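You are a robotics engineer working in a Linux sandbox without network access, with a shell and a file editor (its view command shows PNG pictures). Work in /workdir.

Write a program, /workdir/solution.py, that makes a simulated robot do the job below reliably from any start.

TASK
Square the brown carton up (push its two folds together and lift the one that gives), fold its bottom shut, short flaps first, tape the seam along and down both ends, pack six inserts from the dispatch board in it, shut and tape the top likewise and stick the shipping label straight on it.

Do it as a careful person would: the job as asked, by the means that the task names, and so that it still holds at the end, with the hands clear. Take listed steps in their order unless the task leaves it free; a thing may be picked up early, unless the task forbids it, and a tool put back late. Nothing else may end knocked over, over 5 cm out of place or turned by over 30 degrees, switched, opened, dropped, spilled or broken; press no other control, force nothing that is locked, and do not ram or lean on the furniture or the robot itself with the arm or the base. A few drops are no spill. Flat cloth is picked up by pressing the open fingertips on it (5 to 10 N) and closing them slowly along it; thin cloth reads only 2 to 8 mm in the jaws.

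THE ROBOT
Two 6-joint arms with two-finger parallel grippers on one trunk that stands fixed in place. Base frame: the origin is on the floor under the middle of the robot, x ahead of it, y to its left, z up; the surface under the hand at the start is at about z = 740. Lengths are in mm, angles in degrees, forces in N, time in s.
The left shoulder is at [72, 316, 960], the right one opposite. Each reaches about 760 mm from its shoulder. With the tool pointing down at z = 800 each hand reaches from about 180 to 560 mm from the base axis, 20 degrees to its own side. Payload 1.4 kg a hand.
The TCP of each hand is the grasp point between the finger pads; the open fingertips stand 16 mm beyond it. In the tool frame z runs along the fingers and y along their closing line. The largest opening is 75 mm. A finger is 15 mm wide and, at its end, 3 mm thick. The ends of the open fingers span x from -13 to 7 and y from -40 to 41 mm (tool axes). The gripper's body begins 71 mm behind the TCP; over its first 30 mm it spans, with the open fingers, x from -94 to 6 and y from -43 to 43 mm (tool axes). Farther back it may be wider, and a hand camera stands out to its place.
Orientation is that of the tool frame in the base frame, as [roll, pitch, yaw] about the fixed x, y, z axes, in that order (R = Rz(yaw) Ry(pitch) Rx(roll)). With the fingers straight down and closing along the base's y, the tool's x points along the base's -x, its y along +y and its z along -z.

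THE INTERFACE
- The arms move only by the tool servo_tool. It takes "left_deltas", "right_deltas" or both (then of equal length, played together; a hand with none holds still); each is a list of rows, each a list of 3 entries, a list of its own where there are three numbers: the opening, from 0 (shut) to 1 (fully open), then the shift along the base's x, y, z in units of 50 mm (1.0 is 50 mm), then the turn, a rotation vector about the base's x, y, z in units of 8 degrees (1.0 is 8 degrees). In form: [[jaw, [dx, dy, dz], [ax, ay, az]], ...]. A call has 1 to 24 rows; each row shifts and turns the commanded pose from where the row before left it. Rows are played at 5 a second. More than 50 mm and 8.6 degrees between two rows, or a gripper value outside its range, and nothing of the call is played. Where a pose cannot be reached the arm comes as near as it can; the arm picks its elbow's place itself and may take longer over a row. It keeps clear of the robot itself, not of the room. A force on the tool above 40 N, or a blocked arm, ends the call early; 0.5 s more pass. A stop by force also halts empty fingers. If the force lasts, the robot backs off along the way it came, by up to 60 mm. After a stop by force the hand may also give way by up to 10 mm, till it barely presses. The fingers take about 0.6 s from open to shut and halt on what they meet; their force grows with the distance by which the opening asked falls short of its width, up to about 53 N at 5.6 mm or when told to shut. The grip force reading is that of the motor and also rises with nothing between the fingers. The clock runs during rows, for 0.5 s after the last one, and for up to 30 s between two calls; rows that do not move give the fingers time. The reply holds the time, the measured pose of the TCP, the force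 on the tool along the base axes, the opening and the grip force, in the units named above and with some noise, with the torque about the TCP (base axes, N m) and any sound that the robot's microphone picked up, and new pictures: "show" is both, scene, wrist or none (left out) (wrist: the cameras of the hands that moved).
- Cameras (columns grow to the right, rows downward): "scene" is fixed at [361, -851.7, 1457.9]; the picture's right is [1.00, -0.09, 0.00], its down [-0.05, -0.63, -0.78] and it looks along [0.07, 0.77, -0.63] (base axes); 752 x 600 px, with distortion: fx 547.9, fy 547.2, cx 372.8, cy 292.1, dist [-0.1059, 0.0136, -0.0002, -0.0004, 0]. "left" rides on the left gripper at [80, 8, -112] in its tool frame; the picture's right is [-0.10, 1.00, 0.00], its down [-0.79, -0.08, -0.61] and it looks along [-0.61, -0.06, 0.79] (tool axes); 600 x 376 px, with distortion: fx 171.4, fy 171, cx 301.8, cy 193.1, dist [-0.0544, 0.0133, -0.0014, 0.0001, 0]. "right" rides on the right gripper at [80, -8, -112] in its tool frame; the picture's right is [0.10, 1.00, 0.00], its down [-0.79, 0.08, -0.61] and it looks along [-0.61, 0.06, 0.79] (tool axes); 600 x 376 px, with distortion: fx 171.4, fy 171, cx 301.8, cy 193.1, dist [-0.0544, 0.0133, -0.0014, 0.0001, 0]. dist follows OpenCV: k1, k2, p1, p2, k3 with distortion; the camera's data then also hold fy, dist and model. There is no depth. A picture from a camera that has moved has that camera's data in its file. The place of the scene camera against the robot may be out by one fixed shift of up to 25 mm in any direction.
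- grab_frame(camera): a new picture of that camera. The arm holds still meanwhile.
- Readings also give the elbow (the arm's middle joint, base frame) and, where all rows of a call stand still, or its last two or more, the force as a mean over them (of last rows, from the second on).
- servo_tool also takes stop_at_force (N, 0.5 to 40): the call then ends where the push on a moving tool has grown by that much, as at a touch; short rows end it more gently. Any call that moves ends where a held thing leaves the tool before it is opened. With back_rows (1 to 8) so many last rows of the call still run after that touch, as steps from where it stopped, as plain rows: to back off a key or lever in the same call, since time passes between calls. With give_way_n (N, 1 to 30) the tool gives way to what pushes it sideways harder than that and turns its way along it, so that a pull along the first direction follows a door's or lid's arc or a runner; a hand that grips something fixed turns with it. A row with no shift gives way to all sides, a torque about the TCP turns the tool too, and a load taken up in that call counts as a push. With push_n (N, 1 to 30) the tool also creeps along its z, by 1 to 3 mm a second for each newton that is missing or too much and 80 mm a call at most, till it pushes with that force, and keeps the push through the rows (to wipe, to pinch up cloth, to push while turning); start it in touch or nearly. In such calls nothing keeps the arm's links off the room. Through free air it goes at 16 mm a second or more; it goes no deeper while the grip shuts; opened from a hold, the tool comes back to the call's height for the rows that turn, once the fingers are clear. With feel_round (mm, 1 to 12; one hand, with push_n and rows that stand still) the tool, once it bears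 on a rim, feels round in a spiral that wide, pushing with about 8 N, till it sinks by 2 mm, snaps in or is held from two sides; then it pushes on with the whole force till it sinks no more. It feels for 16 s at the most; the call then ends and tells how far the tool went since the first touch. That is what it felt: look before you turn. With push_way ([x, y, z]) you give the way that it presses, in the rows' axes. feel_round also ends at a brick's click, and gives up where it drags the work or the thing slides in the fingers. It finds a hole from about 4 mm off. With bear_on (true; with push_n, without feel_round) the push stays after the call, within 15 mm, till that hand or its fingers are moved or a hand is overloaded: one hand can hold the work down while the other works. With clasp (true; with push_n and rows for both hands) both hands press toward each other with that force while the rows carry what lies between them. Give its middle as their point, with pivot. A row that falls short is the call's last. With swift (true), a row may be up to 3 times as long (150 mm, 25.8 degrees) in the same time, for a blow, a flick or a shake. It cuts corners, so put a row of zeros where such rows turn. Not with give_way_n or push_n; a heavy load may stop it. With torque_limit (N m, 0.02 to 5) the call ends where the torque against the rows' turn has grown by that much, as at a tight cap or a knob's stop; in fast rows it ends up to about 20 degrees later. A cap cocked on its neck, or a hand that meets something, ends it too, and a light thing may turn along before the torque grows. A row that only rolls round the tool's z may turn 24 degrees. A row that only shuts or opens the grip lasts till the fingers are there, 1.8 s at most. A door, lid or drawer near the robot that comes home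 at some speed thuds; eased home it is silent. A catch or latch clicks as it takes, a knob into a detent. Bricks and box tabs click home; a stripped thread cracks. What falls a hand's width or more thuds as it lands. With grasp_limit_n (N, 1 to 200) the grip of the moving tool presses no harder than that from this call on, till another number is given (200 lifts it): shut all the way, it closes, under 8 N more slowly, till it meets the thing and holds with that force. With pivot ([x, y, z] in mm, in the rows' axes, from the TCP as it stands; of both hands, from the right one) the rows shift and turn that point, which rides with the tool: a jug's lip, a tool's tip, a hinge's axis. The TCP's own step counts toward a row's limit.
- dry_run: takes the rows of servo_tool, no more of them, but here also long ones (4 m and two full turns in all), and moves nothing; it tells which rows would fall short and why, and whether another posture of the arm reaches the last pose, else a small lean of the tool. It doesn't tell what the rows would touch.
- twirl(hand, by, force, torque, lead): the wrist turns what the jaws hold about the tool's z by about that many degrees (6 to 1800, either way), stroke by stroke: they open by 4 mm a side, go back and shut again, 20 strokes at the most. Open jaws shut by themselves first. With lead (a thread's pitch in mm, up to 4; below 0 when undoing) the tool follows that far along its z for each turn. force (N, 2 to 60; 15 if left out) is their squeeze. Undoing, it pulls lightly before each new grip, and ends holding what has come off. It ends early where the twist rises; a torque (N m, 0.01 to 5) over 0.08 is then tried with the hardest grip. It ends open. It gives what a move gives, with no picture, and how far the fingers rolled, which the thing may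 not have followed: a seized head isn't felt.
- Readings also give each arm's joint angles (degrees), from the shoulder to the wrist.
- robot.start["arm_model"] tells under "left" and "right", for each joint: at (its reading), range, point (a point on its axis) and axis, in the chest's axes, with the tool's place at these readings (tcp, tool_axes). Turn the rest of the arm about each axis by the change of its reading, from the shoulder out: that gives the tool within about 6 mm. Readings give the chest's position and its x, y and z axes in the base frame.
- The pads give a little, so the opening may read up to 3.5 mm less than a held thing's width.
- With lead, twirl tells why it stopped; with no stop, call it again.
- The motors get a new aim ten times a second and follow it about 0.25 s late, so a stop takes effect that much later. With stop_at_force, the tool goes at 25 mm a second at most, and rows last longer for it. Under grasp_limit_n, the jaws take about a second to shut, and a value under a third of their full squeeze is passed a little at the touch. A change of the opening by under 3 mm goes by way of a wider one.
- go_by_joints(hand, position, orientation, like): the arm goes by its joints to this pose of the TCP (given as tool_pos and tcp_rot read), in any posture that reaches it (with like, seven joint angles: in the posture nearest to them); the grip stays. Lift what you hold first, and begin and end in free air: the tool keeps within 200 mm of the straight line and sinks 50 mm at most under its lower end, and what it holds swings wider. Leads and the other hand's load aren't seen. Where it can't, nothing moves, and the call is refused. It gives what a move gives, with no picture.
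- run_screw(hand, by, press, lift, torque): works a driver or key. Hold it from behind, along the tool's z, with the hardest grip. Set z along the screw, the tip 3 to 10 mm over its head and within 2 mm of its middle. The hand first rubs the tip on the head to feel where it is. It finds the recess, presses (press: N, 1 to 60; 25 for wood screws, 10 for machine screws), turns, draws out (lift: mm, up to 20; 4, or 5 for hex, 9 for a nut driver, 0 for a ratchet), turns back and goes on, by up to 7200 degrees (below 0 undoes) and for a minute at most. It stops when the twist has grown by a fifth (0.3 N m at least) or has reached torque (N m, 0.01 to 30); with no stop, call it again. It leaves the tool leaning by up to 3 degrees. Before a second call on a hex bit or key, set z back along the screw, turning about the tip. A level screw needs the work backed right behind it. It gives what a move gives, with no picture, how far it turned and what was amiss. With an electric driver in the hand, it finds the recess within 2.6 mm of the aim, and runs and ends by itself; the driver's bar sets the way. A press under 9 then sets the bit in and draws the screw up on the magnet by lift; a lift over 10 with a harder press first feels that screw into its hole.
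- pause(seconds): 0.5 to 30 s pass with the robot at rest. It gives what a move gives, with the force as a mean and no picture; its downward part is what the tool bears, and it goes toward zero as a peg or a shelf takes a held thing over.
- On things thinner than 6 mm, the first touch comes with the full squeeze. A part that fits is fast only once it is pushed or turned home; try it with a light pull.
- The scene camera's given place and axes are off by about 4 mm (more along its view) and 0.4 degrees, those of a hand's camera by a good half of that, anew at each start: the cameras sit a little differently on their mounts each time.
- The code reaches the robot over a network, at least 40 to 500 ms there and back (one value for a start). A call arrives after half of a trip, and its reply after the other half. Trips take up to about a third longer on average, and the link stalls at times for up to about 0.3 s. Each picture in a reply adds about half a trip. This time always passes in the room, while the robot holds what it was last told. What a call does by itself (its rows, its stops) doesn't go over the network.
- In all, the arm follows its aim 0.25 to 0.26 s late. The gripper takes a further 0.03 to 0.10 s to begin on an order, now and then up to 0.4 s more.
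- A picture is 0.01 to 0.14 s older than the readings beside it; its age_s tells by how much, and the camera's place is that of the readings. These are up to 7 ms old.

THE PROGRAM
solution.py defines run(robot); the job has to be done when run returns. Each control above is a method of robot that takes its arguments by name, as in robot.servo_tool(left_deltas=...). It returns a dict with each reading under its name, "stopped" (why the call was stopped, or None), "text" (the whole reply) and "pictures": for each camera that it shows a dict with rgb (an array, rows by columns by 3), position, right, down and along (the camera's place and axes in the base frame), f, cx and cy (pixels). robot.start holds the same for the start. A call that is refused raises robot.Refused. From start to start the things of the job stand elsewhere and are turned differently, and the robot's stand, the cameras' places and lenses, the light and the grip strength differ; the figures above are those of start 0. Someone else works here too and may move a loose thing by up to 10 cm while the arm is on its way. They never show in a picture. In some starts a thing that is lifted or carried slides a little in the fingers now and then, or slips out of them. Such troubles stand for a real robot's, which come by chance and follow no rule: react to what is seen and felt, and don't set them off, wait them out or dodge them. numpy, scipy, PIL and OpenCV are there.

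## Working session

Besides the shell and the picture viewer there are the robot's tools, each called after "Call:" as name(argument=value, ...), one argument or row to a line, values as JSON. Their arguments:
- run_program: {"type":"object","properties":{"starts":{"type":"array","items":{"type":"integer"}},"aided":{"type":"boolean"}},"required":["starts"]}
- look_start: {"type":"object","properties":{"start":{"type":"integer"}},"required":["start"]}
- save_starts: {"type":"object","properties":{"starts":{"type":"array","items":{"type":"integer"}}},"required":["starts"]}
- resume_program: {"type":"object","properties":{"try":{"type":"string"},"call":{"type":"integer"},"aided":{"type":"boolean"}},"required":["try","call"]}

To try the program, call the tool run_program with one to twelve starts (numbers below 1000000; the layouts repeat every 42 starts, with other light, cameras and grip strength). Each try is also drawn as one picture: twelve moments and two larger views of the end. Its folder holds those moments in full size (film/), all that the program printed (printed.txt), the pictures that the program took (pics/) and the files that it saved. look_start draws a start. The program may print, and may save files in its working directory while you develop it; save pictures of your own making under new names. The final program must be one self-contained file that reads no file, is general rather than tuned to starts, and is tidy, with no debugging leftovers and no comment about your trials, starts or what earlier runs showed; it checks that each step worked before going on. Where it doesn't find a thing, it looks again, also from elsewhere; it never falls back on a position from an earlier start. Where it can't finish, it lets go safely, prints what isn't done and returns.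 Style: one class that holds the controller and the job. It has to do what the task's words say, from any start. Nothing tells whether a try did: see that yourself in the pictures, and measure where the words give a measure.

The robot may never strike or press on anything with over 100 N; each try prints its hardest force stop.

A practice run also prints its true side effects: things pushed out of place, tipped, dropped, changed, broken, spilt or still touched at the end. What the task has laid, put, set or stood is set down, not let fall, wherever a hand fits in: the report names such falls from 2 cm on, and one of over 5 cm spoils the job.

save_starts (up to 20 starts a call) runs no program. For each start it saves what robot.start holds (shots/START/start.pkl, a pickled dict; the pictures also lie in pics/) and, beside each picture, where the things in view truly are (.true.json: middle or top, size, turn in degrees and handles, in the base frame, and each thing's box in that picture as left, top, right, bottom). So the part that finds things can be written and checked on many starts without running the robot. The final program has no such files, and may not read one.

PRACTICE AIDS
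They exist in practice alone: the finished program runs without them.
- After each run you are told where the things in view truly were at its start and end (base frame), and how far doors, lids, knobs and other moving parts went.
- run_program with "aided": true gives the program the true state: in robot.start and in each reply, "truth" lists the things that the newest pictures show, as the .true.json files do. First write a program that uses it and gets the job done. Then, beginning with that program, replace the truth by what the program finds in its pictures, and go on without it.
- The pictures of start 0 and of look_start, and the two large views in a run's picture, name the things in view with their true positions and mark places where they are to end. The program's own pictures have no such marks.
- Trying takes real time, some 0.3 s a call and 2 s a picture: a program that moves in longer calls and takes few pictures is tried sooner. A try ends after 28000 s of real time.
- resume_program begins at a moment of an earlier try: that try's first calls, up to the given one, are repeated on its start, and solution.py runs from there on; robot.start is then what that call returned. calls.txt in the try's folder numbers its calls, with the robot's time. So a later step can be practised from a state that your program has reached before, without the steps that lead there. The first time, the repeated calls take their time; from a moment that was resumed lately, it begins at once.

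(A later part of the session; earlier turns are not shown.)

```bash
cd /workdir; cat dev/src/30_cam.py dev/src/40_fit.py dev/src/99_end.py
```

```text
    # ---------------------------------------------------------------- cameras

    def picture(self, hand):
        """A picture, with what is needed to place its camera."""
        view = dict(self.call("grab_frame", camera=NAME[hand])["pictures"][NAME[hand]])
        camera = pose(place=view["position"]) @ aligned(view["along"], view["right"])
        joints = self.joints(hand, camera @ inverse(nominal_mount(hand)))
        view.update(hand=hand, joints=joints - self.offset[hand],
                    pose=forward(hand, joints) @ self.mount[hand])
        own = np.column_stack(self.balls(hand, joints, self.opening(hand) / 75, laden=False))
        other = np.column_stack(self.balls(-hand, self.joints(-hand), self.opening(-hand) / 75))
        slide = np.array([(-4, y, -66, 15) for y in np.linspace(-1, 1, 7) * (22 + 0.45 * self.opening(hand))])
        slide[:, :3] = put(forward(hand, joints), slide[:, :3])
        own = np.vstack([slide, own[np.linalg.norm(own[:, :3] - view["pose"][:3, 3], axis=1) > 72]])
        view["clear"] = self.unhidden(view, np.vstack([own + [0, 0, 0, 2], other + [0, 0, 0, 5]]))
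        return view

    @staticmethod
    def pixels(view, points):
        """Where points show in a picture; far outside it for those behind or beside the camera."""
        world = inverse(view["pose"]).astype(np.float32)
        x, y, depth = world[:3, :3] @ points.reshape(-1, 3).T.astype(np.float32) + world[:3, 3:]
        depth = np.maximum(depth, 1e-3)
        x, y = (x / depth).clip(-5, 5), (y / depth).clip(-5, 5)
        k1, k2, p1, p2, k3, fx, fy, cx, cy = map(float, [*view["dist"], *(view[k] for k in ("f", "fy", "cx", "cy"))])
        r2 = np.minimum(x * x + y * y, 6)
        gain = 1 + r2 * (k1 + r2 * (k2 + r2 * k3)) + 2 * (p1 * y + p2 * x)
        return np.stack([fx * (x * gain + p2 * r2) + cx, fy * (y * gain + p1 * r2) + cy],
                        -1).reshape(points.shape[:-1] + (2,))

    @staticmethod
    def sample(image, pixels):
        flat = pixels.reshape(-1, pixels.shape[-2], 2).astype(np.float32)
        out = cv2.remap(image, flat, None, cv2.INTER_LINEAR)
        return out.reshape(pixels.shape[:-1] + image.shape[2:])

    def unhidden(self, view, balls):
        """Mask of the picture that these balls leave free."""
        mask = np.ones(view["rgb"].shape[:2], np.uint8)
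        ring = stack(cos(np.arange(0, 360, 30)), sin(np.arange(0, 360, 30)), 0)
        for centre, radius in zip(balls[:, :3], balls[:, 3]):
            sight = centre - view["pose"][:3, 3]
            rim = centre + 1.1 * radius * rotate(aligned(sight, (0.3, 0.5, 0.8)), ring)
            rim = rim[unit(rim - view["pose"][:3, 3]) @ view["pose"][:3, 2] > 0.2]
            if len(rim) > 2:
                cv2.fillConvexPoly(mask, cv2.convexHull(self.pixels(view, rim).astype(np.int32)), 0)
        return mask

    @staticmethod
    def grid(height, pitch):
        """Points of a level map of the bench, ahead at the top and the left at the left."""
        return stack(np.arange(860, 140, -pitch)[:, None], np.arange(760, -760, -pitch), height)

    def from_above(self, view, points):
        """The picture laid onto a map's points, and how well it shows each."""
        pixels = self.pixels(view, points)
        sight = points - view["pose"][:3, 3]
        steep = -unit(sight)[..., 2]
        worth = self.sample(view["clear"], pixels) * (steep > 0.4) * steep ** 3
        return self.sample(view["rgb"], pixels), worth * 300 / max(sight[0, 0, 2] * -1, 200)

    def viewpoints(self, hand, target, distances, slopes, bearings=(0, 360), count=1500):
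        """Joint angles with a free arm and the target in the camera's open view."""
        slope, bearing, roll, distance, off = self.random.uniform(
            *np.transpose([slopes, bearings, (0, 360), distances, (8, 22)]), (count, 5)).T
        back = stack(cos(slope) * cos(bearing), cos(slope) * sin(bearing), sin(slope))
        tools = aligned(-back, stack(cos(roll), sin(roll), 0)) @ turn(Y, off)
        joints = solve(hand, placed(tools, self.mount[hand][:3, 3], target + distance[:, None] * back))
        joints = joints[self.slack(hand, joints) > 6]
        return joints[self.clearance(hand, joints) > 30]

    def park(self, hand):
        self.travel(hand, forward(hand, np.array([-35.0, -15, 115, 45, 90, 0])))

    # ---------------------------------------------------------------- calibration

    def tour(self):
        """Pictures of the bench from many postures of both arms."""
        self.things["unknown"] = [box(pose(), (180, -900, TABLE), (900, 900, 835)),
                                  box(pose(), (630, -900, TABLE), (900, 900, 1150))]
        views = []
        for hand in sorted(HANDS, key=lambda h: h * self.tool(h)[1, 3]):
            self.park(hand)
        for hand in HANDS:
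            chosen = [self.goal[hand]]
            for side, lowest in 3 * [(370, 55), (0, 65), (330, 45), (-230, 38)]:
                options = self.viewpoints(hand, np.array([460, side * hand, 760]), (250, 420),
                                          (lowest, 90), count=3000)
                options = options[self.slack(hand, options) > 10]
                novelty = np.linalg.norm((options[:, None] - chosen) * [1.3, 1, 1, 1.3, 1.2, 0.7], axis=-1)
                chosen.append(options[novelty.min(1).argmax()])
            for joints in sorted(chosen[1:], key=lambda q: q[5] + 0.4 * q[0]):
                self.travel(hand, forward(hand, joints), jaw=0)
                views.append(self.picture(hand))
            self.park(hand)
        return views

    def features(self, view):
        """Marks in a picture: their places on the map, looks, rays and whether they are print."""
        points = self.grid(775, 1.6)
        image, worth = self.from_above(view, points)
        grey = cv2.cvtColor(image, cv2.COLOR_RGB2GRAY)
        sift = cv2.SIFT_create(contrastThreshold=0.02, edgeThreshold=6)
        found = sift.detect(grey, cv2.erode((worth > 0).astype(np.uint8), np.ones((11, 11))))
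        marks = {(k.pt, k.size): cv2.KeyPoint(*k.pt, k.size, 0, octave=k.octave)
                 for k in found if k.size < 16}
        if len(marks) < 3:
            return None
        marks, looks = sift.compute(grey, list(marks.values()))
        at = np.array([k.pt for k in marks])
        places = points[0, 0] - 1.6 * stack(at[:, 1], at[:, 0], 0)
        pale = cv2.dilate(image.min(-1), np.ones((9, 9)))
        return (places, np.sqrt(looks / looks.sum(1, keepdims=True)),
                unit(put(inverse(view["pose"]), places)), self.sample(pale, at) > 0.7 * pale.max())

    def matches(self, views):
        """Marks seen in two pictures: the pictures' numbers, both rays, and whether they are print."""
        marks, out = [self.features(view) for view in views], []
        for (i, a), (j, b) in itertools.combinations(enumerate(marks), 2):
            if a and b:
                unlike = 1 - a[1] @ b[1].T
                unlike[np.linalg.norm(a[0][:, None] - b[0], axis=-1) > 90] = 2
                mate, (first, second) = unlike.argmin(1), np.partition(unlike, 1).T[:2]
                k = np.flatnonzero((unlike.argmin(0)[mate] == np.arange(len(mate)))
                                   & (first < 0.7 * second) & (first < 0.1))
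                k = self.random.permutation(k)[:60]
                out.append((np.full(len(k), i), np.full(len(k), j), a[2][k], b[2][mate[k]], a[3][k]))
        return [np.concatenate(part) for part in zip(*out)]

    def calibrate(self, views):
        """Finds the joints' zero errors and the cameras' mounts that make the pictures agree.

        Each picture may also turn a little by itself, for the play in the joints.
        """
        first, second, rays_a, rays_b, printed = self.matches(views)
        doubt = np.r_[np.tile([1.5, 0.5, 0.5, 3, 3, 3, 1.2, 1.2, 1.2, 0.2, 0.2, 0.2], 2),
                      np.full(3 * len(views), 0.2)]
        hands = np.array([view["hand"] for view in views])
        joints = np.array([view["joints"] for view in views])

        def unpack(values):
            values = values * doubt
            arms = {h: (v[:6], nominal_mount(h) @ shift(*v[6:9]) @ turn(v[9:]))
                    for h, v in zip(HANDS, values[:24].reshape(2, 12))}
            cameras = turn(values[24:].reshape(-1, 3))
            for hand, (offset, mount) in arms.items():
                own = hands == hand
                cameras[own] = forward(hand, joints[own] + offset) @ mount @ cameras[own]
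            return arms, cameras

        def misses(values):
            """By how many pixels two rays miss, the height where they meet, and pixels per mm of it."""
            cameras = unpack(values)[1]
            a, b = rotate(cameras[first], rays_a), rotate(cameras[second], rays_b)
            base, normal = cameras[second, :3, 3] - cameras[first, :3, 3], np.cross(a, b)
            spans = np.hypot(*(np.linalg.norm(np.cross(base, ray), axis=1) for ray in (a, b)))
            reach = dot(np.cross(base, b), normal) / dot(normal, normal)
            return (171 * dot(base, normal) / spans, cameras[first, 2, 3] + reach * a[:, 2],
                    0.2 * np.linalg.norm(normal, axis=1))

        values = np.zeros(len(doubt))
        for scale in (14, 10, 7, 5, 3.5, 2.5, 2, 1.5, 1.2, 1, 0.8, 0.7, 0.7):
            across, height, gain = misses(values)
            known = np.where(height > (INSERT_TOP + LABEL_TOP) / 2, LABEL_TOP, INSERT_TOP)
            flat = printed & (abs(height - known) < 5 * scale + 4) & (scale < 3)
            trials = [misses(values + 1e-3 * e) for e in np.eye(len(values))]
            miss = np.r_[across, (height - known) * gain]
            slopes = np.array([np.r_[t[0] - across, (t[1] - height) * gain] for t in trials]) / 1e-3
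            weight = np.r_[abs(height - 820) < 110 + 10 * scale, flat] / (1 + (miss / scale) ** 2) ** 2
            weight /= 3 * min(scale, 2) ** 2
            values -= np.linalg.solve(slopes * weight @ slopes.T + np.eye(len(values)),
                                      slopes @ (weight * miss) + values)
        pairs = (hands[first] + hands[second])[abs(across) < 1]
        if min((pairs == kind).sum() for kind in (-2, 0, 2)) < 40:
            raise RuntimeError("the pictures do not agree")
        arms, cameras = unpack(values)
        for hand, (offset, mount) in arms.items():
            self.goal[hand] = self.goal[hand] + offset - self.offset[hand]
            self.offset[hand], self.mount[hand] = offset, mount
        for view, camera in zip(views, cameras):
            view["pose"] = camera

    # ---------------------------------------------------------------- finding things

    def edges(self, view, blur):
        """The picture's edges as vectors of twice their direction, spread over so many pixels; and its mask."""
        if "edges" not in view:
            image = np.log(cv2.GaussianBlur(view["rgb"].astype(np.float32), (0, 0), 0.8) + 15)
            image = np.dstack([image.mean(-1), 1.5 * (image[..., 0] - image[..., 2])])
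            slope = (cv2.Scharr(image, -1, 1, 0) + 1j * cv2.Scharr(image, -1, 0, 1)) / 32
            doubled = (slope ** 2).sum(-1)
            power, across = abs(doubled), np.angle(doubled) / 2
            at, step = stack(*np.indices(power.shape)[::-1]), stack(np.cos(across), np.sin(across))
            ridge = power >= np.maximum(self.sample(power, at + step), self.sample(power, at - step))
            doubled *= -1.0 * ridge * view["clear"] / (power + 0.025 ** 2)
            view["edges"] = stack(doubled.real, doubled.imag).astype(np.float32)
        spread = cv2.GaussianBlur(view["edges"], (0, 0), blur) * (2.5 * blur)
        spread /= np.maximum(1, np.hypot(spread[..., :1], spread[..., 1:]))
        return np.dstack([spread, view["clear"]])

    def rate(self, shape, rows, views, maps, hiding, most=None):
        """For rows of values, the share of a shape's edges that the pictures show there.

        What the shape hides of itself is judged from the first row.
        """
        parts = shape(rows)
        first = [(frame[0], half) for frame, half in parts]
        wires = [outline(half) for _, half in parts]
        points = np.vstack([put(frame, wire[0]) for (frame, _), wire in zip(first, wires)])
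        owner = np.repeat(range(len(parts)), [wire.shape[1] for wire in wires])
        wires = np.concatenate(wires, 1).astype(np.float32)
        frames = np.stack([frame[:, :3] for frame, _ in parts], 1).astype(np.float32)
        scores, total = np.zeros(len(rows)), np.full(len(rows), 10.0)
        for view, edges in zip(views, maps):
            seen = np.flatnonzero(~hidden(points, view["pose"][:3, 3], [*first, *hiding]))
            seen = np.sort(self.random.permutation(seen)[:most])
            for chunk in np.array_split(np.arange(len(rows)), 1 + len(rows) // 500) if len(seen) else ():
                start, end = self.pixels(view, np.concatenate(
                    [wires[:, None, seen[owner[seen] == i]] @ np.swapaxes(frames[chunk, i, :, :3], 1, 2)
                     + frames[chunk, None, i, :, 3] for i in np.unique(owner[seen])], 2))
                (x, y), (a, b, clear) = np.moveaxis(end - start, -1, 0), np.moveaxis(self.sample(edges, start), -1, 0)
                scores[chunk] += ((a * (x * x - y * y) + b * 2 * x * y) / (x * x + y * y + 0.02)).clip(0).sum(1)
                total[chunk] += (0.2 + 0.8 * clear).sum(1)
        return scores / total

    def fit(self, shape, views, guess, spread, hiding=()):
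        """The values, within their spread from the guess, that lay a shape best onto the edges; and how well.

        Rival candidates are improved by random steps, in ever sharper pictures, while the worst drop out.
        """
        guess, spread = np.array(guess, float), np.array(spread, float)
        corners = np.stack([put(frame, sign * half) for sign in (1, -1) for frame, half
                            in shape(guess + np.eye(len(guess) + 1, len(guess), -1))], 1)
        grain = np.minimum(1.5 / np.linalg.norm(corners[1:] - corners[0], axis=-1).max(1).clip(0.01), spread) + 1e-9
        count = int(np.clip(2 * np.prod(np.maximum(spread / (4 * grain), 1)), 300, 30000))
        rows = np.vstack([guess, guess + spread * self.random.uniform(-1, 1, (count, len(guess)))])
        rivals = min(32, 4 + count // 300)
        for blur in (6, 4, 2.6, 1.7, 1.2):
            maps = [self.edges(view, blur) for view in views]
            for _ in range(3):
                rows = rows[np.argsort(-self.rate(shape, rows, views, maps, hiding, 70 if rivals > 8 else 200))]
                elite = []
                while len(elite) < rivals and len(rows):
                    near = (abs(rows - rows[0]) < 2 * blur * grain).all(1)
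                    elite.append(np.resize(rows[near], (6, len(guess))))
                    rows = rows[~near]
                parents = np.repeat(np.vstack(elite), max(6, 36 // len(elite)), 0)
                noise = self.random.normal(0, 0.5 * blur * grain, parents.shape)
                noise *= self.random.random(noise.shape) < 3 / np.count_nonzero(spread)
                rows = np.vstack([*elite, parents + noise]).clip(guess - spread, guess + spread)
            rivals = rivals // 2 + 1 if blur > 2 else 1
        best = elite[0].mean(0)
        return best, self.rate(shape, best[None], views, maps, hiding)[0]

    def showing(self, views, place, radius, count):
        """The pictures that show the surroundings of a place best."""
        ring = stack(place[0] + radius * cos(np.arange(0, 360, 30)), place[1] + radius * sin(np.arange(0, 360, 30)), 770)

        def worth(view):
            sight = view["pose"][:3, 3] - ring
            return np.mean(self.sample(view["clear"], self.pixels(view, ring)) * sight[:, 2] / dot(sight, sight))

        return sorted(views, key=worth)[-count:]

    def shape(self, name):
        return SHAPES.get(name, lambda values: carton_parts(values, self.posture))

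    def note(self, name, values):
        """Takes these values as the thing's state."""
        self.known[name] = np.array(values, float)
        self.things[name] = self.shape(name)(self.known[name])
        if name == "label":
            self.things["feeder"] = [box(level(values), (-64, -40, TABLE), (64, 90, LABEL_TOP))]

    def survey(self, views):
        """Finds everything on the bench."""
        def find(name, guess, spread):
            guess, spread = np.array(guess, float), np.array(spread, float)
            rough = self.fit(self.shape(name), self.showing(views, guess, 1.2 * spread[:2].max(), 10), guess, spread)[0]
            spread[:3] = np.minimum(spread[:3], (10, 10, 3))
            values, found = self.fit(self.shape(name), self.showing(views, rough, 80, 8), rough, spread)
            print("   found", name, values[:4], round(found, 2))  # DEBUG
            if found < 0.3:
                raise RuntimeError(f"the {name} is not to be seen")
            self.note(name, values)
            return values

        find("table edge", (280, 0, 0), (140, 0, 10))
        find("leaflet", (720, 0, 0), (150, 200, 12))
        find("carton", np.r_[450, -50, 90, 2.2, np.zeros(8)], np.r_[170, 170, 90, np.zeros(9)])
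        board = find("taping board", (450, -420, -90), (170, 170, 25))
        find("gun", board + [0, 60, 90], (110, 110, 30))
        find("label", board + [45, -60, 0], (110, 110, 20))
        board = find("dispatch board", (450, 350, 0), (170, 200, 90))
        for name, place in zip(INSERTS, itertools.product((-41, 41), (-102, 0, 102), (0,))):
            find(name, np.r_[put(level(board), place)[:2], board[2]], (30, 40, 25))
        del self.things["unknown"]

    def face(self, hand, target, anew=False):
        """Brings a hand's camera to a view of the target from its own side: the nearest, or any."""
        for slopes in ((45, 70), (30, 90)):
            options = self.viewpoints(hand, target, (240, 330), slopes, sorted(180 - hand * np.array([20, 120])))
            if len(options):
                away = np.linalg.norm(options - self.goal[hand], axis=1) * (not anew)
                self.travel(hand, forward(hand, options[away.argmin()]), jaw=0)
                return self.picture(hand)
        raise RuntimeError(f"the {NAME[hand]} hand finds no place to look from")

    def look(self, name, spread, hands=HANDS, views=()):
        """Finds a thing near where it is expected, else all round there and from other places."""
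        guess, spread, views = self.known[name], np.array(spread, float), list(views)
        target = np.mean([frame[:3, 3] for frame, _ in self.things[name][:8]], 0)
        hiding = [part for other, parts in self.things.items() if other not in (name, "table") for part in parts]
        for attempt in range(3):
            if attempt or not views:
                views += [self.face(hand, target, attempt) for hand in hands]
            values, found = self.fit(self.shape(name), views, guess, spread, hiding)
            print("   look", name, values, round(found, 2))  # DEBUG
            if found < SURE:
                wide = np.r_[120, 120, 35, np.minimum(spread[3:], 1)]
                rough = self.fit(self.shape(name), views, guess, wide, hiding)[0]
                values, found = max((values, found), self.fit(self.shape(name), views, rough, spread, hiding),
                                    key=lambda fit: fit[1])
                print("   look wide", name, values, round(found, 2))  # DEBUG
            if found > SURE * (1 - 0.2 * attempt):
                self.note(name, values)
                return values
        raise RuntimeError(f"the {name} is not to be seen")


def run(robot):
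    CartonJob(robot).run()
```

```bash
cd /workdir; cat dev/dv.py dev/build dev/fake dev/all.py dev/lg dev/vis.py dev/mont.py; cat solution.py; ls runs
```

```text
"""development wrapper: logging, checkpoints, truth"""
import os; os.environ["OMP_NUM_THREADS"]=os.environ["OPENBLAS_NUM_THREADS"]="1"
import re,sys,time,pickle,builtins,traceback
import job
from job import *
np.set_printoptions(precision=1,suppress=True,linewidth=170)
_f=None
def print(*a):
    global _f
    if _f is None: _f=open('log.txt','a') if '/runs/' in os.getcwd() else sys.stdout
    builtins.print(*a,file=_f,flush=True)
job.print=print
def slim(v): return {k:x for k,x in v.items() if k!='edges'}
class Fake:
    Refused=KeyError
    def __init__(s,n=0): s.start=pickle.load(open(f'/workdir/shots/{n}/start.pkl','rb')); s.job=None; s.rows=0; s.layout=pickle.load(open('/workdir/dev/layouts.pk','rb'))[n]
    def __getattr__(s,name):
        def f(**k):
            r=dict(s.start); j=s.job
            if name=='grab_frame': return {k:r[k] for k in('pictures','text','stopped')}
            s.rows+=max([len(v) for n,v in k.items() if n.endswith('deltas')]+[0]); r['t']=s.rows/5
            for h in HANDS:
                M=forward(h,j.goal[h]-j.offset[h]); r[NAME[h]+'_tool_pos']=M[:3,3]; r[NAME[h]+'_tcp_rot']=Rotation.from_matrix(M[:3,:3]).as_euler('xyz',degrees=True); r[NAME[h]+'_opening']=75*j.jaw[h]
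            return r
        return f
class Dev(CartonJob):
    def __init__(s,robot):
        s.n=0; s.truth={}; s.t0=time.time(); s.fake=isinstance(robot,Fake); s.fresh=set(); s.inserts_true=[]; s.gauge=np.eye(4); s.verbose=s.watch=False
        if s.fake: robot.job=s
        super().__init__(robot); s.heed(robot.start)
    def joints(s,h,read=None):
        return s.goal[h] if s.fake and h in s.goal else super().joints(h,read)
    def heed(s,r):
        if r.get('truth'):
            s.fresh={t['name'] for t in r['truth']}
            for t in r['truth']:
                if t['name']!='insert': s.truth[t['name']]=t
            s.inserts_true=[t for t in r['truth'] if t['name']=='insert']
    def call(s,name,**k):
        r=super().call(name,**k); s.n+=1; s.heed(r)
        x=[l for l in r['text'].split('\n') if l and not l.startswith(('t:','left_','right_','chest','left joints','right joints','truth'))]
        if x and not s.fake and name!='grab_frame': print(f'  [{s.n}] !',str(x)[:300])
        return r
    def picture(s,h):
        v=super().picture(h); v['truth']=s.reading.get('truth'); v['n']=s.n; return v
    def tour(s):
        if not s.fake: return super().tour()
        for h in HANDS: s.goal[h]=np.array([-35.0,-15,115,45,90,0]); s.command[h]=forward(h,s.goal[h])
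        s.call('pause')
    def calibrate(s,V):
        if not s.fake: super().calibrate(V); print('offsets',s.offset)
    def survey(s,V):
        if s.fake:
            o=s.robot.layout
            for k in('leaflet','taping board','gun','label','dispatch board'): s.note(k,o[k])
            s.note('table edge',o['table']); s.note('carton',np.r_[o['carton'],2.2,np.zeros(8)])
            for k,v in zip(INSERTS,o['inserts']): s.note(k,v)
            return
        super().survey(V)
        T={}; I={}
        for v in V:
            for t in v['truth'] or []:
                T[t['name']]=t
        ks=[(a,b) for a,b in(('dispatch board','dispatch board'),('taping board','taping board'),('shipping label','label'),('blue tape gun','gun')) if a in T]
        if len(ks)>2:
            A=np.array([T[a]['centre'][:2] for a,b in ks]); B=np.array([s.known[b][:2] for a,b in ks]); a,b=A-A.mean(0),B-B.mean(0)
            s.gauge=placed(turn(Z,np.degrees(np.arctan2((a[:,0]*b[:,1]-a[:,1]*b[:,0]).sum(),(a*b).sum()))),np.r_[A.mean(0),0],np.r_[B.mean(0),0])
            print('gauge',s.gauge[:2,3],round(heading(s.gauge[:3,0]),2),'residual',(B-put(s.gauge,np.c_[A,0*A[:,0]])[:,:2]).ravel())
    def fit(s,shape,views,guess,spread,hiding=()):
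        if s.fake: return np.array(guess,float),0.6
        s.last_fit=(views,guess,spread); return super().fit(shape,views,guess,spread,hiding)
    def look(s,name,spread,*a,**k):
        g=s.known[name].copy()
        try: return super().look(name,spread,*a,**k)
        finally:
            if not s.fake:
                if name=='carton': s.angles()
                pickle.dump(dict(name=name,guess=g,spread=spread,posture=s.posture,views=[slim(v) for v in s.last_fit[0]],got=s.known[name],gauge=s.gauge,things=s.things),open(f'look{s.n:04}.pk','wb')); s.last_fit=None
    def move(s,poses,*a,**k):
        super().move(poses,*a,**k)
        if s.verbose: s.log(sys._getframe(1).f_code.co_name+':'+str(sys._getframe(1).f_lineno),list(poses))
        if s.watch and not s.fake: s.scene(f'w{s.n:04}')
    def save(s,name):
        if s.fake: return
        s.last_fit=None
        if 'views' in s.__dict__: s.views=[slim(v) for v in s.views]
        pickle.dump({k:v for k,v in s.__dict__.items() if k not in('robot',) and not callable(v)},open(name+'.pkl','wb')); print('== checkpoint',name,'call',s.n,'t',s.reading['t'],'real',round(time.time()-s.t0))
    def load_(s,run,name):
        d=pickle.load(open(f'/workdir/runs/{run}/{name}.pkl','rb'))
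        for k in('t0','reading','fake','verbose','watch'): d.pop(k,0)
        s.__dict__.update(d)
    def log(s,tag,hs=HANDS):
        o=f'[{s.n}] {tag} t={s.reading["t"]:.0f}'
        for h in hs: o+=f' | {NAME[h][0]} p{put(s.tool(h),s.point[h])} e{s.error(h)} F{s.force[h]} o{s.opening(h):.0f}'+(f' q{s.goal[h].round()}' if s.fake else '')
        print(o)
    def scene(s,name=None):
        if s.fake: return
        from PIL import Image
        r=s.call('grab_frame',camera='scene')
        if name: Image.fromarray(r['pictures']['scene']['rgb']).save(name+'_scene.png')
        s.angles()
    def shot(s,name,*hs):
        from PIL import Image
        V=[s.picture(h) for h in hs]
        if s.fake: return V
        for h,v in zip(hs,V): Image.fromarray(v['rgb']).save(f'{name}_{NAME[h]}.png')
        pickle.dump(V,open(name+'.pk','wb')); return V
    def true_carton(s):
        t={k[13:]:v for k,v in s.truth.items() if k in s.fresh and k.startswith('brown carton')}
        for a,b in(('left wall','right wall'),('','back wall')):
            if a in t and b in t:
                l,r=put(s.gauge,np.array([t[a]['centre'],t[b]['centre']],float)); break
        else: return None
        ax=rotate(s.gauge,np.array(t[b]['axis']))
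        return np.r_[(l+r)/2,heading(l-r)+(0 if a else -90) if abs(l-r)[2]<60 else heading(ax)-90]
    def angles(s):
        o=' '.join(f"{k[13:].replace(' bottom flap','B').replace(' top flap','T').replace(' wall','W').replace('front','f').replace('back','b').replace('left','l').replace('right','r')}={v['now']:.0f}" for k,v in sorted(s.truth.items()) if 'now' in v and k in s.fresh and abs(v['now'])>1.5)
        c=s.truth.get('brown carton')
        print('      true',s.true_carton(),o,'tilt',c and 'brown carton' in s.fresh and c['tilt'])
def guarded(f):
    def run(robot):
        c=Dev(robot)
        try: f(c)
        except Exception:
            print(traceback.format_exc()[-700:]); c.log('died'); c.scene('died'); c.save('died')
    return run
cat /workdir/dev/src/*.py > /workdir/dev/job.py
cd /workdir; bash dev/build; timeout 300 python3 -c "
import solution as S
S.run(S.Fake(${1:-0}))"
"""runs solution.py's steps on the fake robot in all layouts; prints the worst ratings"""
import os; os.environ["OMP_NUM_THREADS"]=os.environ["OPENBLAS_NUM_THREADS"]="1"
import sys,io; sys.path.insert(0,'/workdir'); sys.path.insert(0,'/workdir/dev')
import dv; from dv import *
from multiprocessing import Pool
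steps=sys.argv[1]; thr=float(sys.argv[2]); ns=list(map(int,sys.argv[3:])) or range(42)
def one(n):
    dv._f=io.StringIO(); c=Dev(Fake(n)); c.tour(); c.survey(None); err=''
    try: exec(steps,globals(),{'c':c})
    except Exception as e: err=' !! '+str(e)+' @'+'>'.join(f.name for f in traceback.extract_tb(e.__traceback__)[2:5])
    L=[re.sub(' +',' ',l.replace('choose','')) for l in dv._f.getvalue().split('\n') if l.startswith('   choose') and float(l.split()[-1])<thr or os.environ.get('SHOW','@') in l]
    return f'{n}: '+'; '.join(dict.fromkeys(L))+err if L or err else ''
seen={}
with Pool(2) as p:
    for r in p.imap(one,ns):
        k=r.split(":",1)[-1]; seen[k]=seen.get(k,0)+1
        if r and seen[k]<3: builtins.print(r,flush=True)
builtins.print({k[:40]:v for k,v in seen.items() if v>2})
cd /workdir/runs; n=$(ls -d */ | tail -1 | cut -c1-3); for d in ${2:-$n}_start${3:-*}; do echo "# $d"; tail -3 $d/printed.txt | cut -c1-200; sed 's/  */ /g; s/\[ /[/g; s/ \]/]/g; s/\. / /g; s/\.\]/]/g' $d/log.txt | grep -E "${G:-.}" | cut -c1-${1:-200}; done
from dv import *
from PIL import Image
def overlay(c,v,parts,scale=2,col=(0,255,0),im=None,hiding=()):
    if im is None: im=cv2.resize(v['rgb'],None,fx=scale,fy=scale,interpolation=cv2.INTER_CUBIC)
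    for f,h in parts:
        P=put(f,outline(h)[0])
        if not len(P): continue
        ok=~hidden(P,v['pose'][:3,3],[*parts,*hiding]); px=c.pixels(v,P)
        ok&=c.sample(v['clear'],px)>0
        for p in px[ok]: cv2.circle(im,tuple(np.round(((p+.5)*scale-.5)*16).astype(int)),12,col,-1,cv2.LINE_AA,4)
    return im
def crop(c,v,parts,scale=3,m=15,size=None,**k):
    im=overlay(c,v,parts,scale,**k); P=np.vstack([put(f,outline(h)[0]) for f,h in parts]); px=c.pixels(v,P)
    lo=np.clip(px.min(0)-m,0,[590,366]).astype(int)*scale; hi=np.clip(px.max(0)+m,10,[600,376]).astype(int)*scale
    im=im[lo[1]:hi[1],lo[0]:hi[0]]
    if size: f=size/max(im.shape[:2]); im=cv2.resize(im,None,fx=f,fy=f,interpolation=cv2.INTER_AREA)
    return im
def sheet(ims,cols=2,out='/tmp/m.png'):
    w=max(i.shape[1] for i in ims); rows=[]
    for k in range(0,len(ims),cols):
        h=max(i.shape[0] for i in ims[k:k+cols]); R=np.zeros((h,w*cols,3),np.uint8)
        for j,i in enumerate(ims[k:k+cols]): R[:i.shape[0],j*w:j*w+i.shape[1]]=i
        rows.append(R)
    Image.fromarray(np.vstack(rows)).save(out)
def truths(V):
    T={}; I={}
    for v in V:
        for t in v['truth'] or []:
            T[t['name']]=t
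            if t['name']=='insert': I[tuple(t['centre'])]=t
    return T,list(I.values())
def facing(c,V,p,n):
    p=np.array(p,float)
    def w(v):
        ring=p+stack(70*cos(np.arange(0,360,45)),70*sin(np.arange(0,360,45)),0)
        d=p-v['pose'][:3,3]
        return c.sample(v['clear'],c.pixels(v,ring)).mean()*-unit(d)[2]/np.linalg.norm(d)
    return sorted(V,key=w)[::-1][:n]
import sys
from PIL import Image, ImageDraw
def mont(files,cols=2,scale=1.0,out='/tmp/m.png',crop=None):
    ims=[Image.open(f).convert('RGB') for f in files]
    if crop: ims=[i.crop(crop) for i in ims]
    ims=[i.resize((int(i.width*scale),int(i.height*scale)),Image.LANCZOS) for i in ims]
    w=max(i.width for i in ims); h=max(i.height for i in ims)
    W=Image.new('RGB',(w*cols,h*((len(ims)+cols-1)//cols)))
    for k,(i,f) in enumerate(zip(ims,files)):
        ImageDraw.Draw(i).text((4,4),f.split('/')[-1],fill=(255,255,0)); W.paste(i,((k%cols)*w,(k//cols)*h))
    W.save(out)
if __name__=='__main__':
    a=sys.argv[1:]; crop=None
    if ',' in a[2]: crop=tuple(map(int,a.pop(2).split(',')))
    mont(a[2:],int(a[0]),float(a[1]),crop=crop)
import sys; sys.path.insert(0,'/workdir/dev')
from dv import *
@guarded
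def run(c):
    if c.fake: c.tour(); c.survey(0); c.shove()
    else: c.load_('037_start21','shoved')
    floor=shift(0,-10)@c.floor_frame(); inw=floor[:3,0]; first=True
    for lL,lR,pR,yR in [(38,20,-29,15),(20,-8,0,0),(38,-8,0,0),(28,-8,0,0),(38,-20,0,0),(8,-8,0,0),(38,-8,-30,0),(38,8,0,0),(38,20,-29,15)]:
        L=lambda out,z: c.fingers_at(LEFT,floor,120+out,0,z,lL,0)
        def R(out,z):
            M=c.fingers_at(RIGHT,floor,-290-out,0,z,lR,pR); return placed(turn(Z,yR)@M,TIP,put(M,TIP))
        (c.travel(LEFT,L(10,810),0),c.travel(RIGHT,R(10,810),0)) if first else c.move({LEFT:L(20,790),RIGHT:R(20,790)}); first=False
        c.move({LEFT:L(20,740),RIGHT:R(20,740)},step=12)
        c.move({LEFT:[L(20,740),L(3,740)],RIGHT:[R(20,740),R(3,740)]},{h:[-2*Z,-2*Z-3*h*inw] for h in HANDS},step=4)
        P=lambda h: put(c.tool(h),TIP)
        d0=np.linalg.norm(P(LEFT)-P(RIGHT)); o=f'{lL,lR,pR,yR} d0 {d0:.1f} z {P(LEFT)[2]:.1f} {P(RIGHT)[2]:.1f}:'
        for F in (4,8,11,14,17,20,24):
            u=unit(inw*410-20*Z)
            c.move({LEFT:L(3,740),RIGHT:R(3,760)},{LEFT:-2*Z-F*u,RIGHT:F*u+.6*Z},step=10)
            if c.fake: continue
            c.call('grab_frame',camera='scene'); a=[v['now'] for k,v in c.truth.items() if k in c.fresh and k.endswith(('left wall','right wall'))]
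            d=np.linalg.norm(P(LEFT)-P(RIGHT))-d0; o+=f' F{F} {d:.0f} z{P(RIGHT)[2]:.0f} a{a[:1]}'
            if a and a[0]>5 or d<-12: break
        print(o)
        c.move({LEFT:L(3,740),RIGHT:R(3,745)},{LEFT:-2*Z-2*inw,RIGHT:2*inw},step=10)
        c.move({LEFT:[L(20,740),L(20,800)],RIGHT:[R(20,740),R(20,800)]}); c.call('pause',seconds=25)
004_start0
005_start0
006_start0
007_start0
008_start0
009_start0
010_start0
011_start0
012_start0
013_start0
014_start0
015_start0
016_start0
017_start0
018_start0
019_start0
020_start0
021_start0
022_start0
023_start0
024_start0
025_start0
026_start0
027_start0
028_start0
029_start0
030_start0
031_start0
032_start0
032_start1
032_start2
032_start3
032_start4
032_start5
033_start0
033_start13
033_start19
033_start2
033_start38
033_start6
034_start0
035_start0
036_start0
037_start21
038_start21
```

```bash
cd /workdir; cat runs/038_start21/log.txt; cat runs/014_start0/solution.py; cat runs/019_start0/solution.py
```

```text
(38, 20, -29, 15) d0 413.9 z 738.5 741.7: F4 -4 z762 a[2.0] F8 -4 z763 a[2.0] F11 -5 z763 a[8.1]
(20, -8, 0, 0) d0 412.7 z 737.7 740.9: F4 -0 z755 a[2.0] F8 1 z756 a[2.0] F11 2 z756 a[2.0] F14 3 z757 a[2.0] F17 3 z757 a[7.2]
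(38, -8, 0, 0) d0 412.5 z 738.3 740.7: F4 -0 z756 a[2.0] F8 0 z757 a[2.0] F11 1 z757 a[2.0] F14 2 z758 a[2.0] F17 1 z758 a[7.6]
(28, -8, 0, 0) d0 422.7 z 737.6 739.9: F4 -11 z756 a[2.0] F8 -10 z757 a[2.0] F11 -9 z758 a[2.0] F14 -8 z759 a[2.0] F17 -8 z759 a[2.0] F20 -8 z760 a[7.8]
(38, -20, 0, 0) d0 416.0 z 738.4 738.9: F4 -0 z756 a[2.0] F8 0 z756 a[2.0] F11 1 z757 a[2.0] F14 1 z758 a[7.9]
(8, -8, 0, 0) d0 412.8 z 738.0 740.5: F4 0 z756 a[2.0] F8 2 z757 a[2.0] F11 2 z757 a[2.0] F14 3 z758 a[2.0] F17 5 z758 a[2.0] F20 6 z759 a[2.0] F24 7 z759 a[7.9]
(38, -8, -30, 0) d0 411.6 z 738.5 745.2: F4 0 z764 a[2.0] F8 1 z765 a[2.0] F11 1 z765 a[2.0] F14 2 z765 a[2.0] F17 2 z765 a[8.2]
(38, 8, 0, 0) d0 409.3 z 738.8 739.0: F4 -0 z758 a[2.0] F8 1 z759 a[2.0] F11 1 z759 a[2.0] F14 2 z759 a[2.0] F17 2 z759 a[2.0] F20 3 z759 a[2.0] F24 2 z759 a[9.0]
(38, 20, -29, 15) d0 409.5 z 738.7 742.7: F4 0 z765 a[2.0] F8 1 z765 a[2.0] F11 1 z765 a[3.5] F14 -0 z767 a[10.0]
import sys; sys.path.insert(0,'/workdir/dev')
from ctl import *
EDGE=A([-13,0,16.])
def clasp(h,cen,yaw,pitch,out,F=0,beta=62):
    Yc=rot(Z,yaw)@Y*SG[h]
    M=tip(side(h,beta,pitch,yaw),A(cen,float)+Yc*(122+out),EDGE)
    return bias(h,M,[(TIP,-Yc*F+Z*(0.7 if F else 0))])
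def run(robot):
    c=Ctl(robot); c.load('007_start0','rel160')
    c.snap('scene'); c.angles(); c.call('pause',seconds=30); c.snap('scene'); c.angles()
    cen=A([436-30,-24,835.]); yaw=-2; p0=34; F=4
    c.go(**both(lambda h:clasp(h,cen+[0,0,110],yaw,p0,50)),joint=True,jaws=dict(left=0,right=0))
    c.go(**both(lambda h:clasp(h,cen,yaw,p0,25)),hold=1); c.log('beside')
    c.go(**both(lambda h:clasp(h,cen,yaw,p0,0,F)),step=6,hold=2); c.log('clasped'); c.snap('scene'); c.angles()
    for x,z,p in [(0,50,0),(-5,110,20),(-15,145,50),(-25,145,76),(-25,125,82)]:
        c.go(**both(lambda h:clasp(h,cen+[x,0,z],yaw,p0+p,0,F)),step=12,turn=4); c.log('turn'); c.snap('scene'); c.angles()
    c.go(**both(lambda h:[clasp(h,[395,-24,915],yaw,115,0,F),clasp(h,[405,-24,895],yaw,115,0,F)]),step=8,hold=1); c.log('down'); c.snap('scene'); c.angles()
    c.go(**both(lambda h:clasp(h,[405,-24,905],yaw,110,30)),step=8,hold=1); c.log('released'); c.keep('c','scene'); c.angles()
    c.call('pause',seconds=20); c.snap('scene'); c.angles()
    c.save('stood')
import sys; sys.path.insert(0,'/workdir/dev')
from ctl import *
def run(robot):
    c=Ctl(robot); c.load('014_start0','stood')
    cx,cy,yaw=379,-22,0.5; Rz=rot(Z,yaw)
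    def flap(h,a,r=66,off=0):
        s=SG[h]; b=np.radians(a); u=A([0,-s*np.sin(b),np.cos(b)]); n=A([0,-s*np.cos(b),-np.sin(b)])
        p=A([0,s*122,923])+r*u-(2+off)*n
        beta=np.interp(a,[0,40,90,160],[50,40,35,6]); t=A([np.interp(a,[60,120],[-13,7]),0,16])
        return tip(side(h,beta,88,yaw),A([cx,cy,0])+Rz@p,t),Rz@np.stack([n,u,X],1)
    def w(t=0): c.snap('scene'); c.angles()
    c.via(**both(lambda h:[flap(h,0,66,30)[0]])); c.log('at flaps')
    F=track(c,flap,[0,20,40,60,80,100,120,140,155,168,170],F0=both(lambda h:[2,0,0])); w()
    c.go(**both(lambda h:[tip(side(h,b,88,yaw),A([cx,cy,0])+Rz@[0,SG[h]*y,z],A([7,0,16])) for b,y,z in ((10,95,880),(20,95,950),(30,150,1020))])); w()
    c.save('short')
    # turn the carton by its near long flap
    C=carton(c); C1=T(rot(Z,158),[440,-40,0])
    P=T(frame([-np.sin(np.radians(38)),0,-np.cos(np.radians(38))],x=X),[35,87,993])
    G0=T(rot(Z,3),[433,-357,777]); S=grasp(25,0)
    c.go(left=[shift(C@P,[0,60,70]),shift(C@P,[0,0,55])],right=shift(G0@S,[-20,0,230]),jaws=dict(left=.7,right=.8),hold=1); c.keep('a','left','scene')
    c.go(left=C@P,step=15,hold=1); c.grip('left',0,3); c.log('pinched'); w()
    c.go(left=[shift(lerp(C,C1,t)@P,[0,0,3]) for t in (.25,.5,.75,1)],step=15,turn=5,hold=2); c.log('dragged'); w()
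    c.grip('left',.7,3); c.go(left=shift(c.cmd['left'],[-20,20,70])); c.keep('b','scene'); c.angles()
    c.save('turned')
    # lay the gun across its board
    W=[(ap(inv(S),[20,0,0]),Z*4)]; S=S@T(rot(Z,5))
    c.go(right=shift(G0@S,[-10,0,45]),hold=1); settle(c,'right',G0@S,step=10); c.grip('right',0,3); c.log('gun'); c.snap('right'); c.angles()
    G1=T(rot(Z,-88),[365,-420,777])
    c.go(right=[bias('right',shift(G@S,[0,0,z]),W) for G,z in ((G0,0),(G0,90),(lerp(G0,G1,.5),90),(G1,90),(G1,15))],step=20,hold=1); c.log('across'); c.keep('c','scene','right'); c.angles()
    c.go(right=G1@S,step=5,hold=1); c.grip('right',.8,3); c.go(right=shift(G1@S,[0,0,90])); w()
    t=c.truth['blue tape gun']; G1=T(rot(Z,t['yaw']),t['centre']) if not isinstance(robot,Fake) else G1
    V=grasp(10,1)@T(rot(Z,5))
    c.via(right=[shift(G1@V,[0,0,90])]); c.keep('d','right'); settle(c,'right',G1@V,step=15); c.keep('e','right','scene'); c.log('reversed')
    c.go(right=shift(G1@V,[0,0,120])); c.G1=G1
    c.save('parked')
```

View /workdir/start0/pics/000_scene.png

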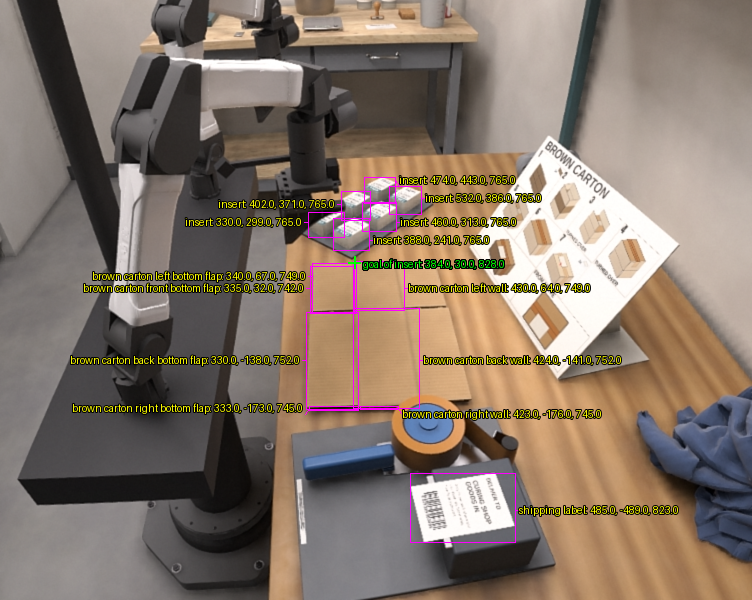

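```bash
cd /workdir; cat runs/021_start0/solution.py; echo ------; cat runs/022_start0/solution.py; echo -----; cat runs/031_start0/solution.py; echo ----; cat runs/031_start0/log.txt | cut -c1-170 | tail -50
```

```text
import sys; sys.path.insert(0,'/workdir/dev')
from ctl import *
def run(robot):
    c=Ctl(robot); c.load('019_start0','parked')
    C=T(rot(Z,157),[423,-51,0]); yaw=-23; Rz=rot(Z,yaw); cen=C[:3,3]
    def flap(h,a,r=62,off=0):
        s=SG[h]; b=np.radians(a); u=A([0,-s*np.sin(b),np.cos(b)]); n=A([0,-s*np.cos(b),-np.sin(b)])
        p=A([0,s*87,927])+r*u-(2+off)*n
        return tip(side(h,np.interp(a,[0,90],[55,48]),45 if s>0 else 70,yaw),cen+Rz@p,EDGE),Rz@np.stack([n,u,X],1)
    def w(t=0): c.snap('scene'); c.angles()
    c.via(left=[tip(side('left',10,50),[380,-40,1090]),tip(side('left',30,40),[430,120,1080])],jaws=dict(left=0))
    c.via(**both(lambda h:[shift(flap(h,0,62,50)[0],[0,0,50]),flap(h,0,62,30)[0]]),jaws=dict(left=0,right=0)); c.log('at flaps'); w()
    for h,o in (('left','right'),('right','left')):
        c.go(**{h:flap(h,0,62,25)[0],o:[flap(o,0,40,30)[0],flap(o,0,-18,25)[0],flap(o,0,-18,3)[0]]},step=20)
        F=track(c,lambda k,a: flap(k,a) if k==h else flap(k,0,-18),[0,15,30,45,60,75,90,97],F0=both(lambda h:[1.5,0,0])); w()
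        c.go(**{h:[flap(h,a,62,15)[0] for a in (70,45,10)],o:flap(o,0,-18,25)[0]}); w()
    C=carton(c); print(C)
    def hold(s,z,y=0): return C@tip(frame([-np.sin(np.radians(20)),0,-np.cos(np.radians(20))],x=X),[s,y,z],A([7,0,16]))
    G1=c.G1; V=grasp(10,1)@T(rot(Z,5))
    c.via(left=[flap('left',0,90,40)[0],hold(45,1030,-60),hold(45,1010)],right=[shift(c.cmd['right'],[0,-60,20]),shift(G1@V,[0,0,150])],jaws=dict(left=1,right=.8)); settle(c,'left',hold(45,1005)); c.keep('b','scene','left'); c.angles()
    c.save('prefolded')
    c.go(left=hold(45,970),step=10); c.go(left=bias('left',hold(45,929),[(TIP,-Z*12)]),step=10,jaws=dict(left=np.linspace(1,.6,7)),hold=2); c.log('held'); c.keep('c','scene','left'); c.angles()
    settle(c,'right',shift(G1@V,[0,0,50])); settle(c,'right',G1@V,step=15); c.grip('right',0,3); c.log('gun')
    C=c.C=carton(c)
    W=[(ap(inv(V),[20,0,0]),Z*4)]; d=C[:3,0]
    c.go(right=[bias('right',shift(G1@V,[0,0,z]),W) for z in (0,220)])
    def at(s,z,al,y=0): return gun(ap(C,[s,y,z]),d,al)@V
    c.via(right=[bias('right',at(-170,960,80,170),W),bias('right',at(-170,960,80),W)]); settle(c,'right',at(-160,885,88),W); c.log('start'); c.keep('d','scene','left','right'); c.angles(); print(guntruth(c), ap(c.pose('right')@inv(V),[[0,0,0],[-93,-18.5,0]]))
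    c.save('start')
------
import sys; sys.path.insert(0,'/workdir/dev')
from ctl import *
def run(robot):
    c=Ctl(robot)
    C=T(rot(Z,156),[437,-55,0]); G1=T(rot(Z,-86),[357,-418,777]); V=grasp(10,1)@T(rot(Z,5))
    if isinstance(robot,Fake): c.cmd['left']=tip(side('left',55,45,-23),[480,60,990]); c.cmd['right']=tip(side('right',55,70,-23),[380,-170,920])
    def hold(s,z,y=35,e=47,w=3): return C@tip(rot(Z,w)@frame([0,np.cos(np.radians(e)),-np.sin(np.radians(e))],x=Z),[s,y,z],EDGE)
    for w in (0,5,10,15): print(w,[margin('left',hold(45,z,w=w)) for z in (1030,929)])
    c.via(left=[shift(c.cmd['left'],[0,10,40]),hold(45,1025,-20,e=42),hold(45,1025)],right=[shift(c.cmd['right'],[0,-60,20]),shift(G1@V,[0,0,150])],jaws=dict(left=0,right=.8)); settle(c,'left',hold(45,1015)); c.keep('b','scene','left'); c.angles()
    c.go(left=hold(45,970),step=10); c.go(left=bias('left',hold(45,929),[(A([-40,0,-12]),-Z*12)]),step=10,hold=2); c.log('held'); c.keep('c','scene','left'); c.angles()
    settle(c,'right',shift(G1@V,[0,0,50])); settle(c,'right',G1@V,step=15); c.grip('right',0,3); c.log('gun')
    C=c.C=carton(c); print(C)
    W=[(ap(inv(V),[20,0,0]),Z*4)]; d=C[:3,0]
    c.go(right=[bias('right',shift(G1@V,[0,0,z]),W) for z in (0,220)])
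    def at(s,z,al,y=0): return gun(ap(C,[s,y,z]),d,al)@V
    c.via(right=[bias('right',at(-170,960,80,170),W),bias('right',at(-170,960,80),W)]); settle(c,'right',at(-160,885,88),W); c.log('start'); c.keep('d','scene','left','right'); c.angles()
    if not isinstance(robot,Fake): print(guntruth(c), ap(c.pose('right')@inv(V),[[0,0,0],[-93,-18.5,0]]))
    c.save('start')
-----
import sys; sys.path.insert(0,'/workdir/dev')
from ctl import *
def run(robot):
    c=Ctl(robot); fake=isinstance(robot,Fake); c.load('030_start0','corner')
    C=T(rot(Z,155),[433,-58,0]); K=T(p=[0,-18.5,0]); V=K@T(rot(X,3))@inv(K)@grasp(10,1)@T(rot(Z,5)); d=C[:3,0]
    RP=ap(inv(V),ROLLER); W=[(ap(inv(V),[20,0,0]),Z*4)]
    def hold(s,z,y=35,e=56,w=3): return C@tip(rot(Z,w)@frame([0,np.cos(np.radians(e)),-np.sin(np.radians(e))],x=Z),[s,y,z],EDGE)
    off=np.zeros(3)
    def mv(s,z,al,F=(0,0),free=(0,1,0),g=.7,look=True,**k):
        M=gun(ap(C,A([s,0,z])+off),d,al)@V
        c.go(right=bias('right',M,W+[(RP,d*F[0]+Z*F[1])]),step=20,turn=6,hold=1,**k); r=c.r
        if fake: return print(s,z,al,ik('right',M)[0],round(margin('right',M)))
        if not look: return
        C2=carton(c); t=c.truth; g_=t['blue tape gun']; p,a=trueroller(C2,g_)
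        print((s,z,al),'true',p,round(a),'off',off,'F',C[:3,:3].T@A(r['right_ft_force']),r['stopped'] or '',[l[:60] for l in r['text'].split('\n') if 'heard' in l or 'reach' in l],g_['tilt'],ap(inv(C),C2[:3,3])[:2])
        off[:]+=np.clip(g*A(free)*(A([s,-1,z])-p),-8,8)
    off[:]=[0,-10,0]
    mv(100,941,50,(0,-8)); mv(75,941,50,(0,-10)); mv(100,941,50,(1,-10)); mv(115,941,50,(1,-10)); c.keep('c','scene')
    mv(120,960,48,look=False); mv(160,955,45,look=False); mv(160,905,45,free=(1,1,1)); mv(155,900,45,free=(1,1,1))
    mv(134.5,900,45,(-5,0),(0,1,1)); mv(134.5,890,45,(-7,-1),(0,1,1)); mv(134.5,875,45,(-7,-1),(0,1,1))
    c.keep('d','scene')
    mv(134.5,900,35,(-7,0),(0,1,1)); mv(134.5,880,27,(-7,0),(0,1,1)); mv(134.5,900,17,(-7,0),(0,1,1))
    c.keep('e','scene')
    mv(160,890,40,(0,0),(0,0,0)); mv(190,950,50,(0,0),(0,0,0)); mv(190,1000,60,(0,0),(0,0,0)); c.keep('f','scene','left')
----
(100, 941, 50) true [ 97.7  10.9 940.1] 48 off [  0. -10.   0.] F [ 0.9 -1.4 -2.6]  ['heard: rip'] 88 [0. 0.]
(75, 941, 50) true [ 75.7  11.5 939.7] 48 off [  0. -18.   0.] F [2.4 0.5 0.6]  ['heard: rip'] 88 [0. 0.]
(100, 941, 50) true [ 92.9   2.2 940.9] 47 off [  0. -26.   0.] F [-0.8  2.5 -0.8]  ['heard: rip'] 87 [0. 0.]
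(115, 941, 50) true [106.7  -0.8 940.1] 47 off [  0.  -28.3   0. ] F [-1.   1.9 -0.9]  ['heard: rip'] 87 [0. 0.]
(160, 905, 45) true [147.4 -34.6 958. ] 41 off [  0.  -28.4   0. ] F [-0.6 -0.4 -1.9]  [] 97 [0. 0.]
(155, 900, 45) true [148.2 -27.1 944.6] 40 off [  8.  -20.4  -8. ] F [-1.1 -0.3 -2.3]  [] 96 [0. 0.]
(134.5, 900, 45) true [101.3   3.9 941.7] 34 off [ 12.7 -12.4 -16. ] F [ 2.1 -3.5 -4.2]  [] 94 [-1.3  0.5]
(134.5, 890, 45) true [ 83.7  13.9 941.2] 31 off [ 12.7 -15.9 -24. ] F [1.1 1.  0. ]  [] 94 [-1.3  0.5]
(134.5, 875, 45) true [ 75.4   8.3 940.9] 28 off [ 12.7 -23.9 -32. ] F [0.7 0.8 3.2]  ['heard: rip'] 96 [-1.3  0.5]
(134.5, 900, 35) true [ 79.    6.3 941.1] 20 off [ 12.7 -30.4 -40. ] F [-2.4  0.5 -1.4]  [] 94 [-1.3  0.5]
(134.5, 880, 27) true [ 81.9   2.6 940.6] 9 off [ 12.7 -35.5 -48. ] F [ 1.  -0.9  1.8]  ['heard: rip'] 96 [-1.3  0.5]
(134.5, 900, 17) true [ 88.6  -3.7 941.4] 3 off [ 12.7 -38.  -56. ] F [-3.3  1.9  1.2]  ['right hand out of reach, approached as far as the arm can: r'] 94 [-1.3  0.5]
(160, 890, 40) true [161.4 -36.9 878.4] 37 off [ 12.7 -36.  -64. ] F [ 0.3 -0.7 -4.2]  [] 96 [-1.3  0.5]
(190, 950, 50) true [191.  -35.9 924.5] 46 off [ 12.7 -36.  -64. ] F [ 1.  -0.3 -6.6]  ['heard: snap'] 94 [-1.3  0.5]
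(190, 1000, 60) true [192.4 -38.8 971.1] 56 off [ 12.7 -36.  -64. ] F [ 1.3 -0.5 -7.3]  [] 93 [-1.3  0.5]
```

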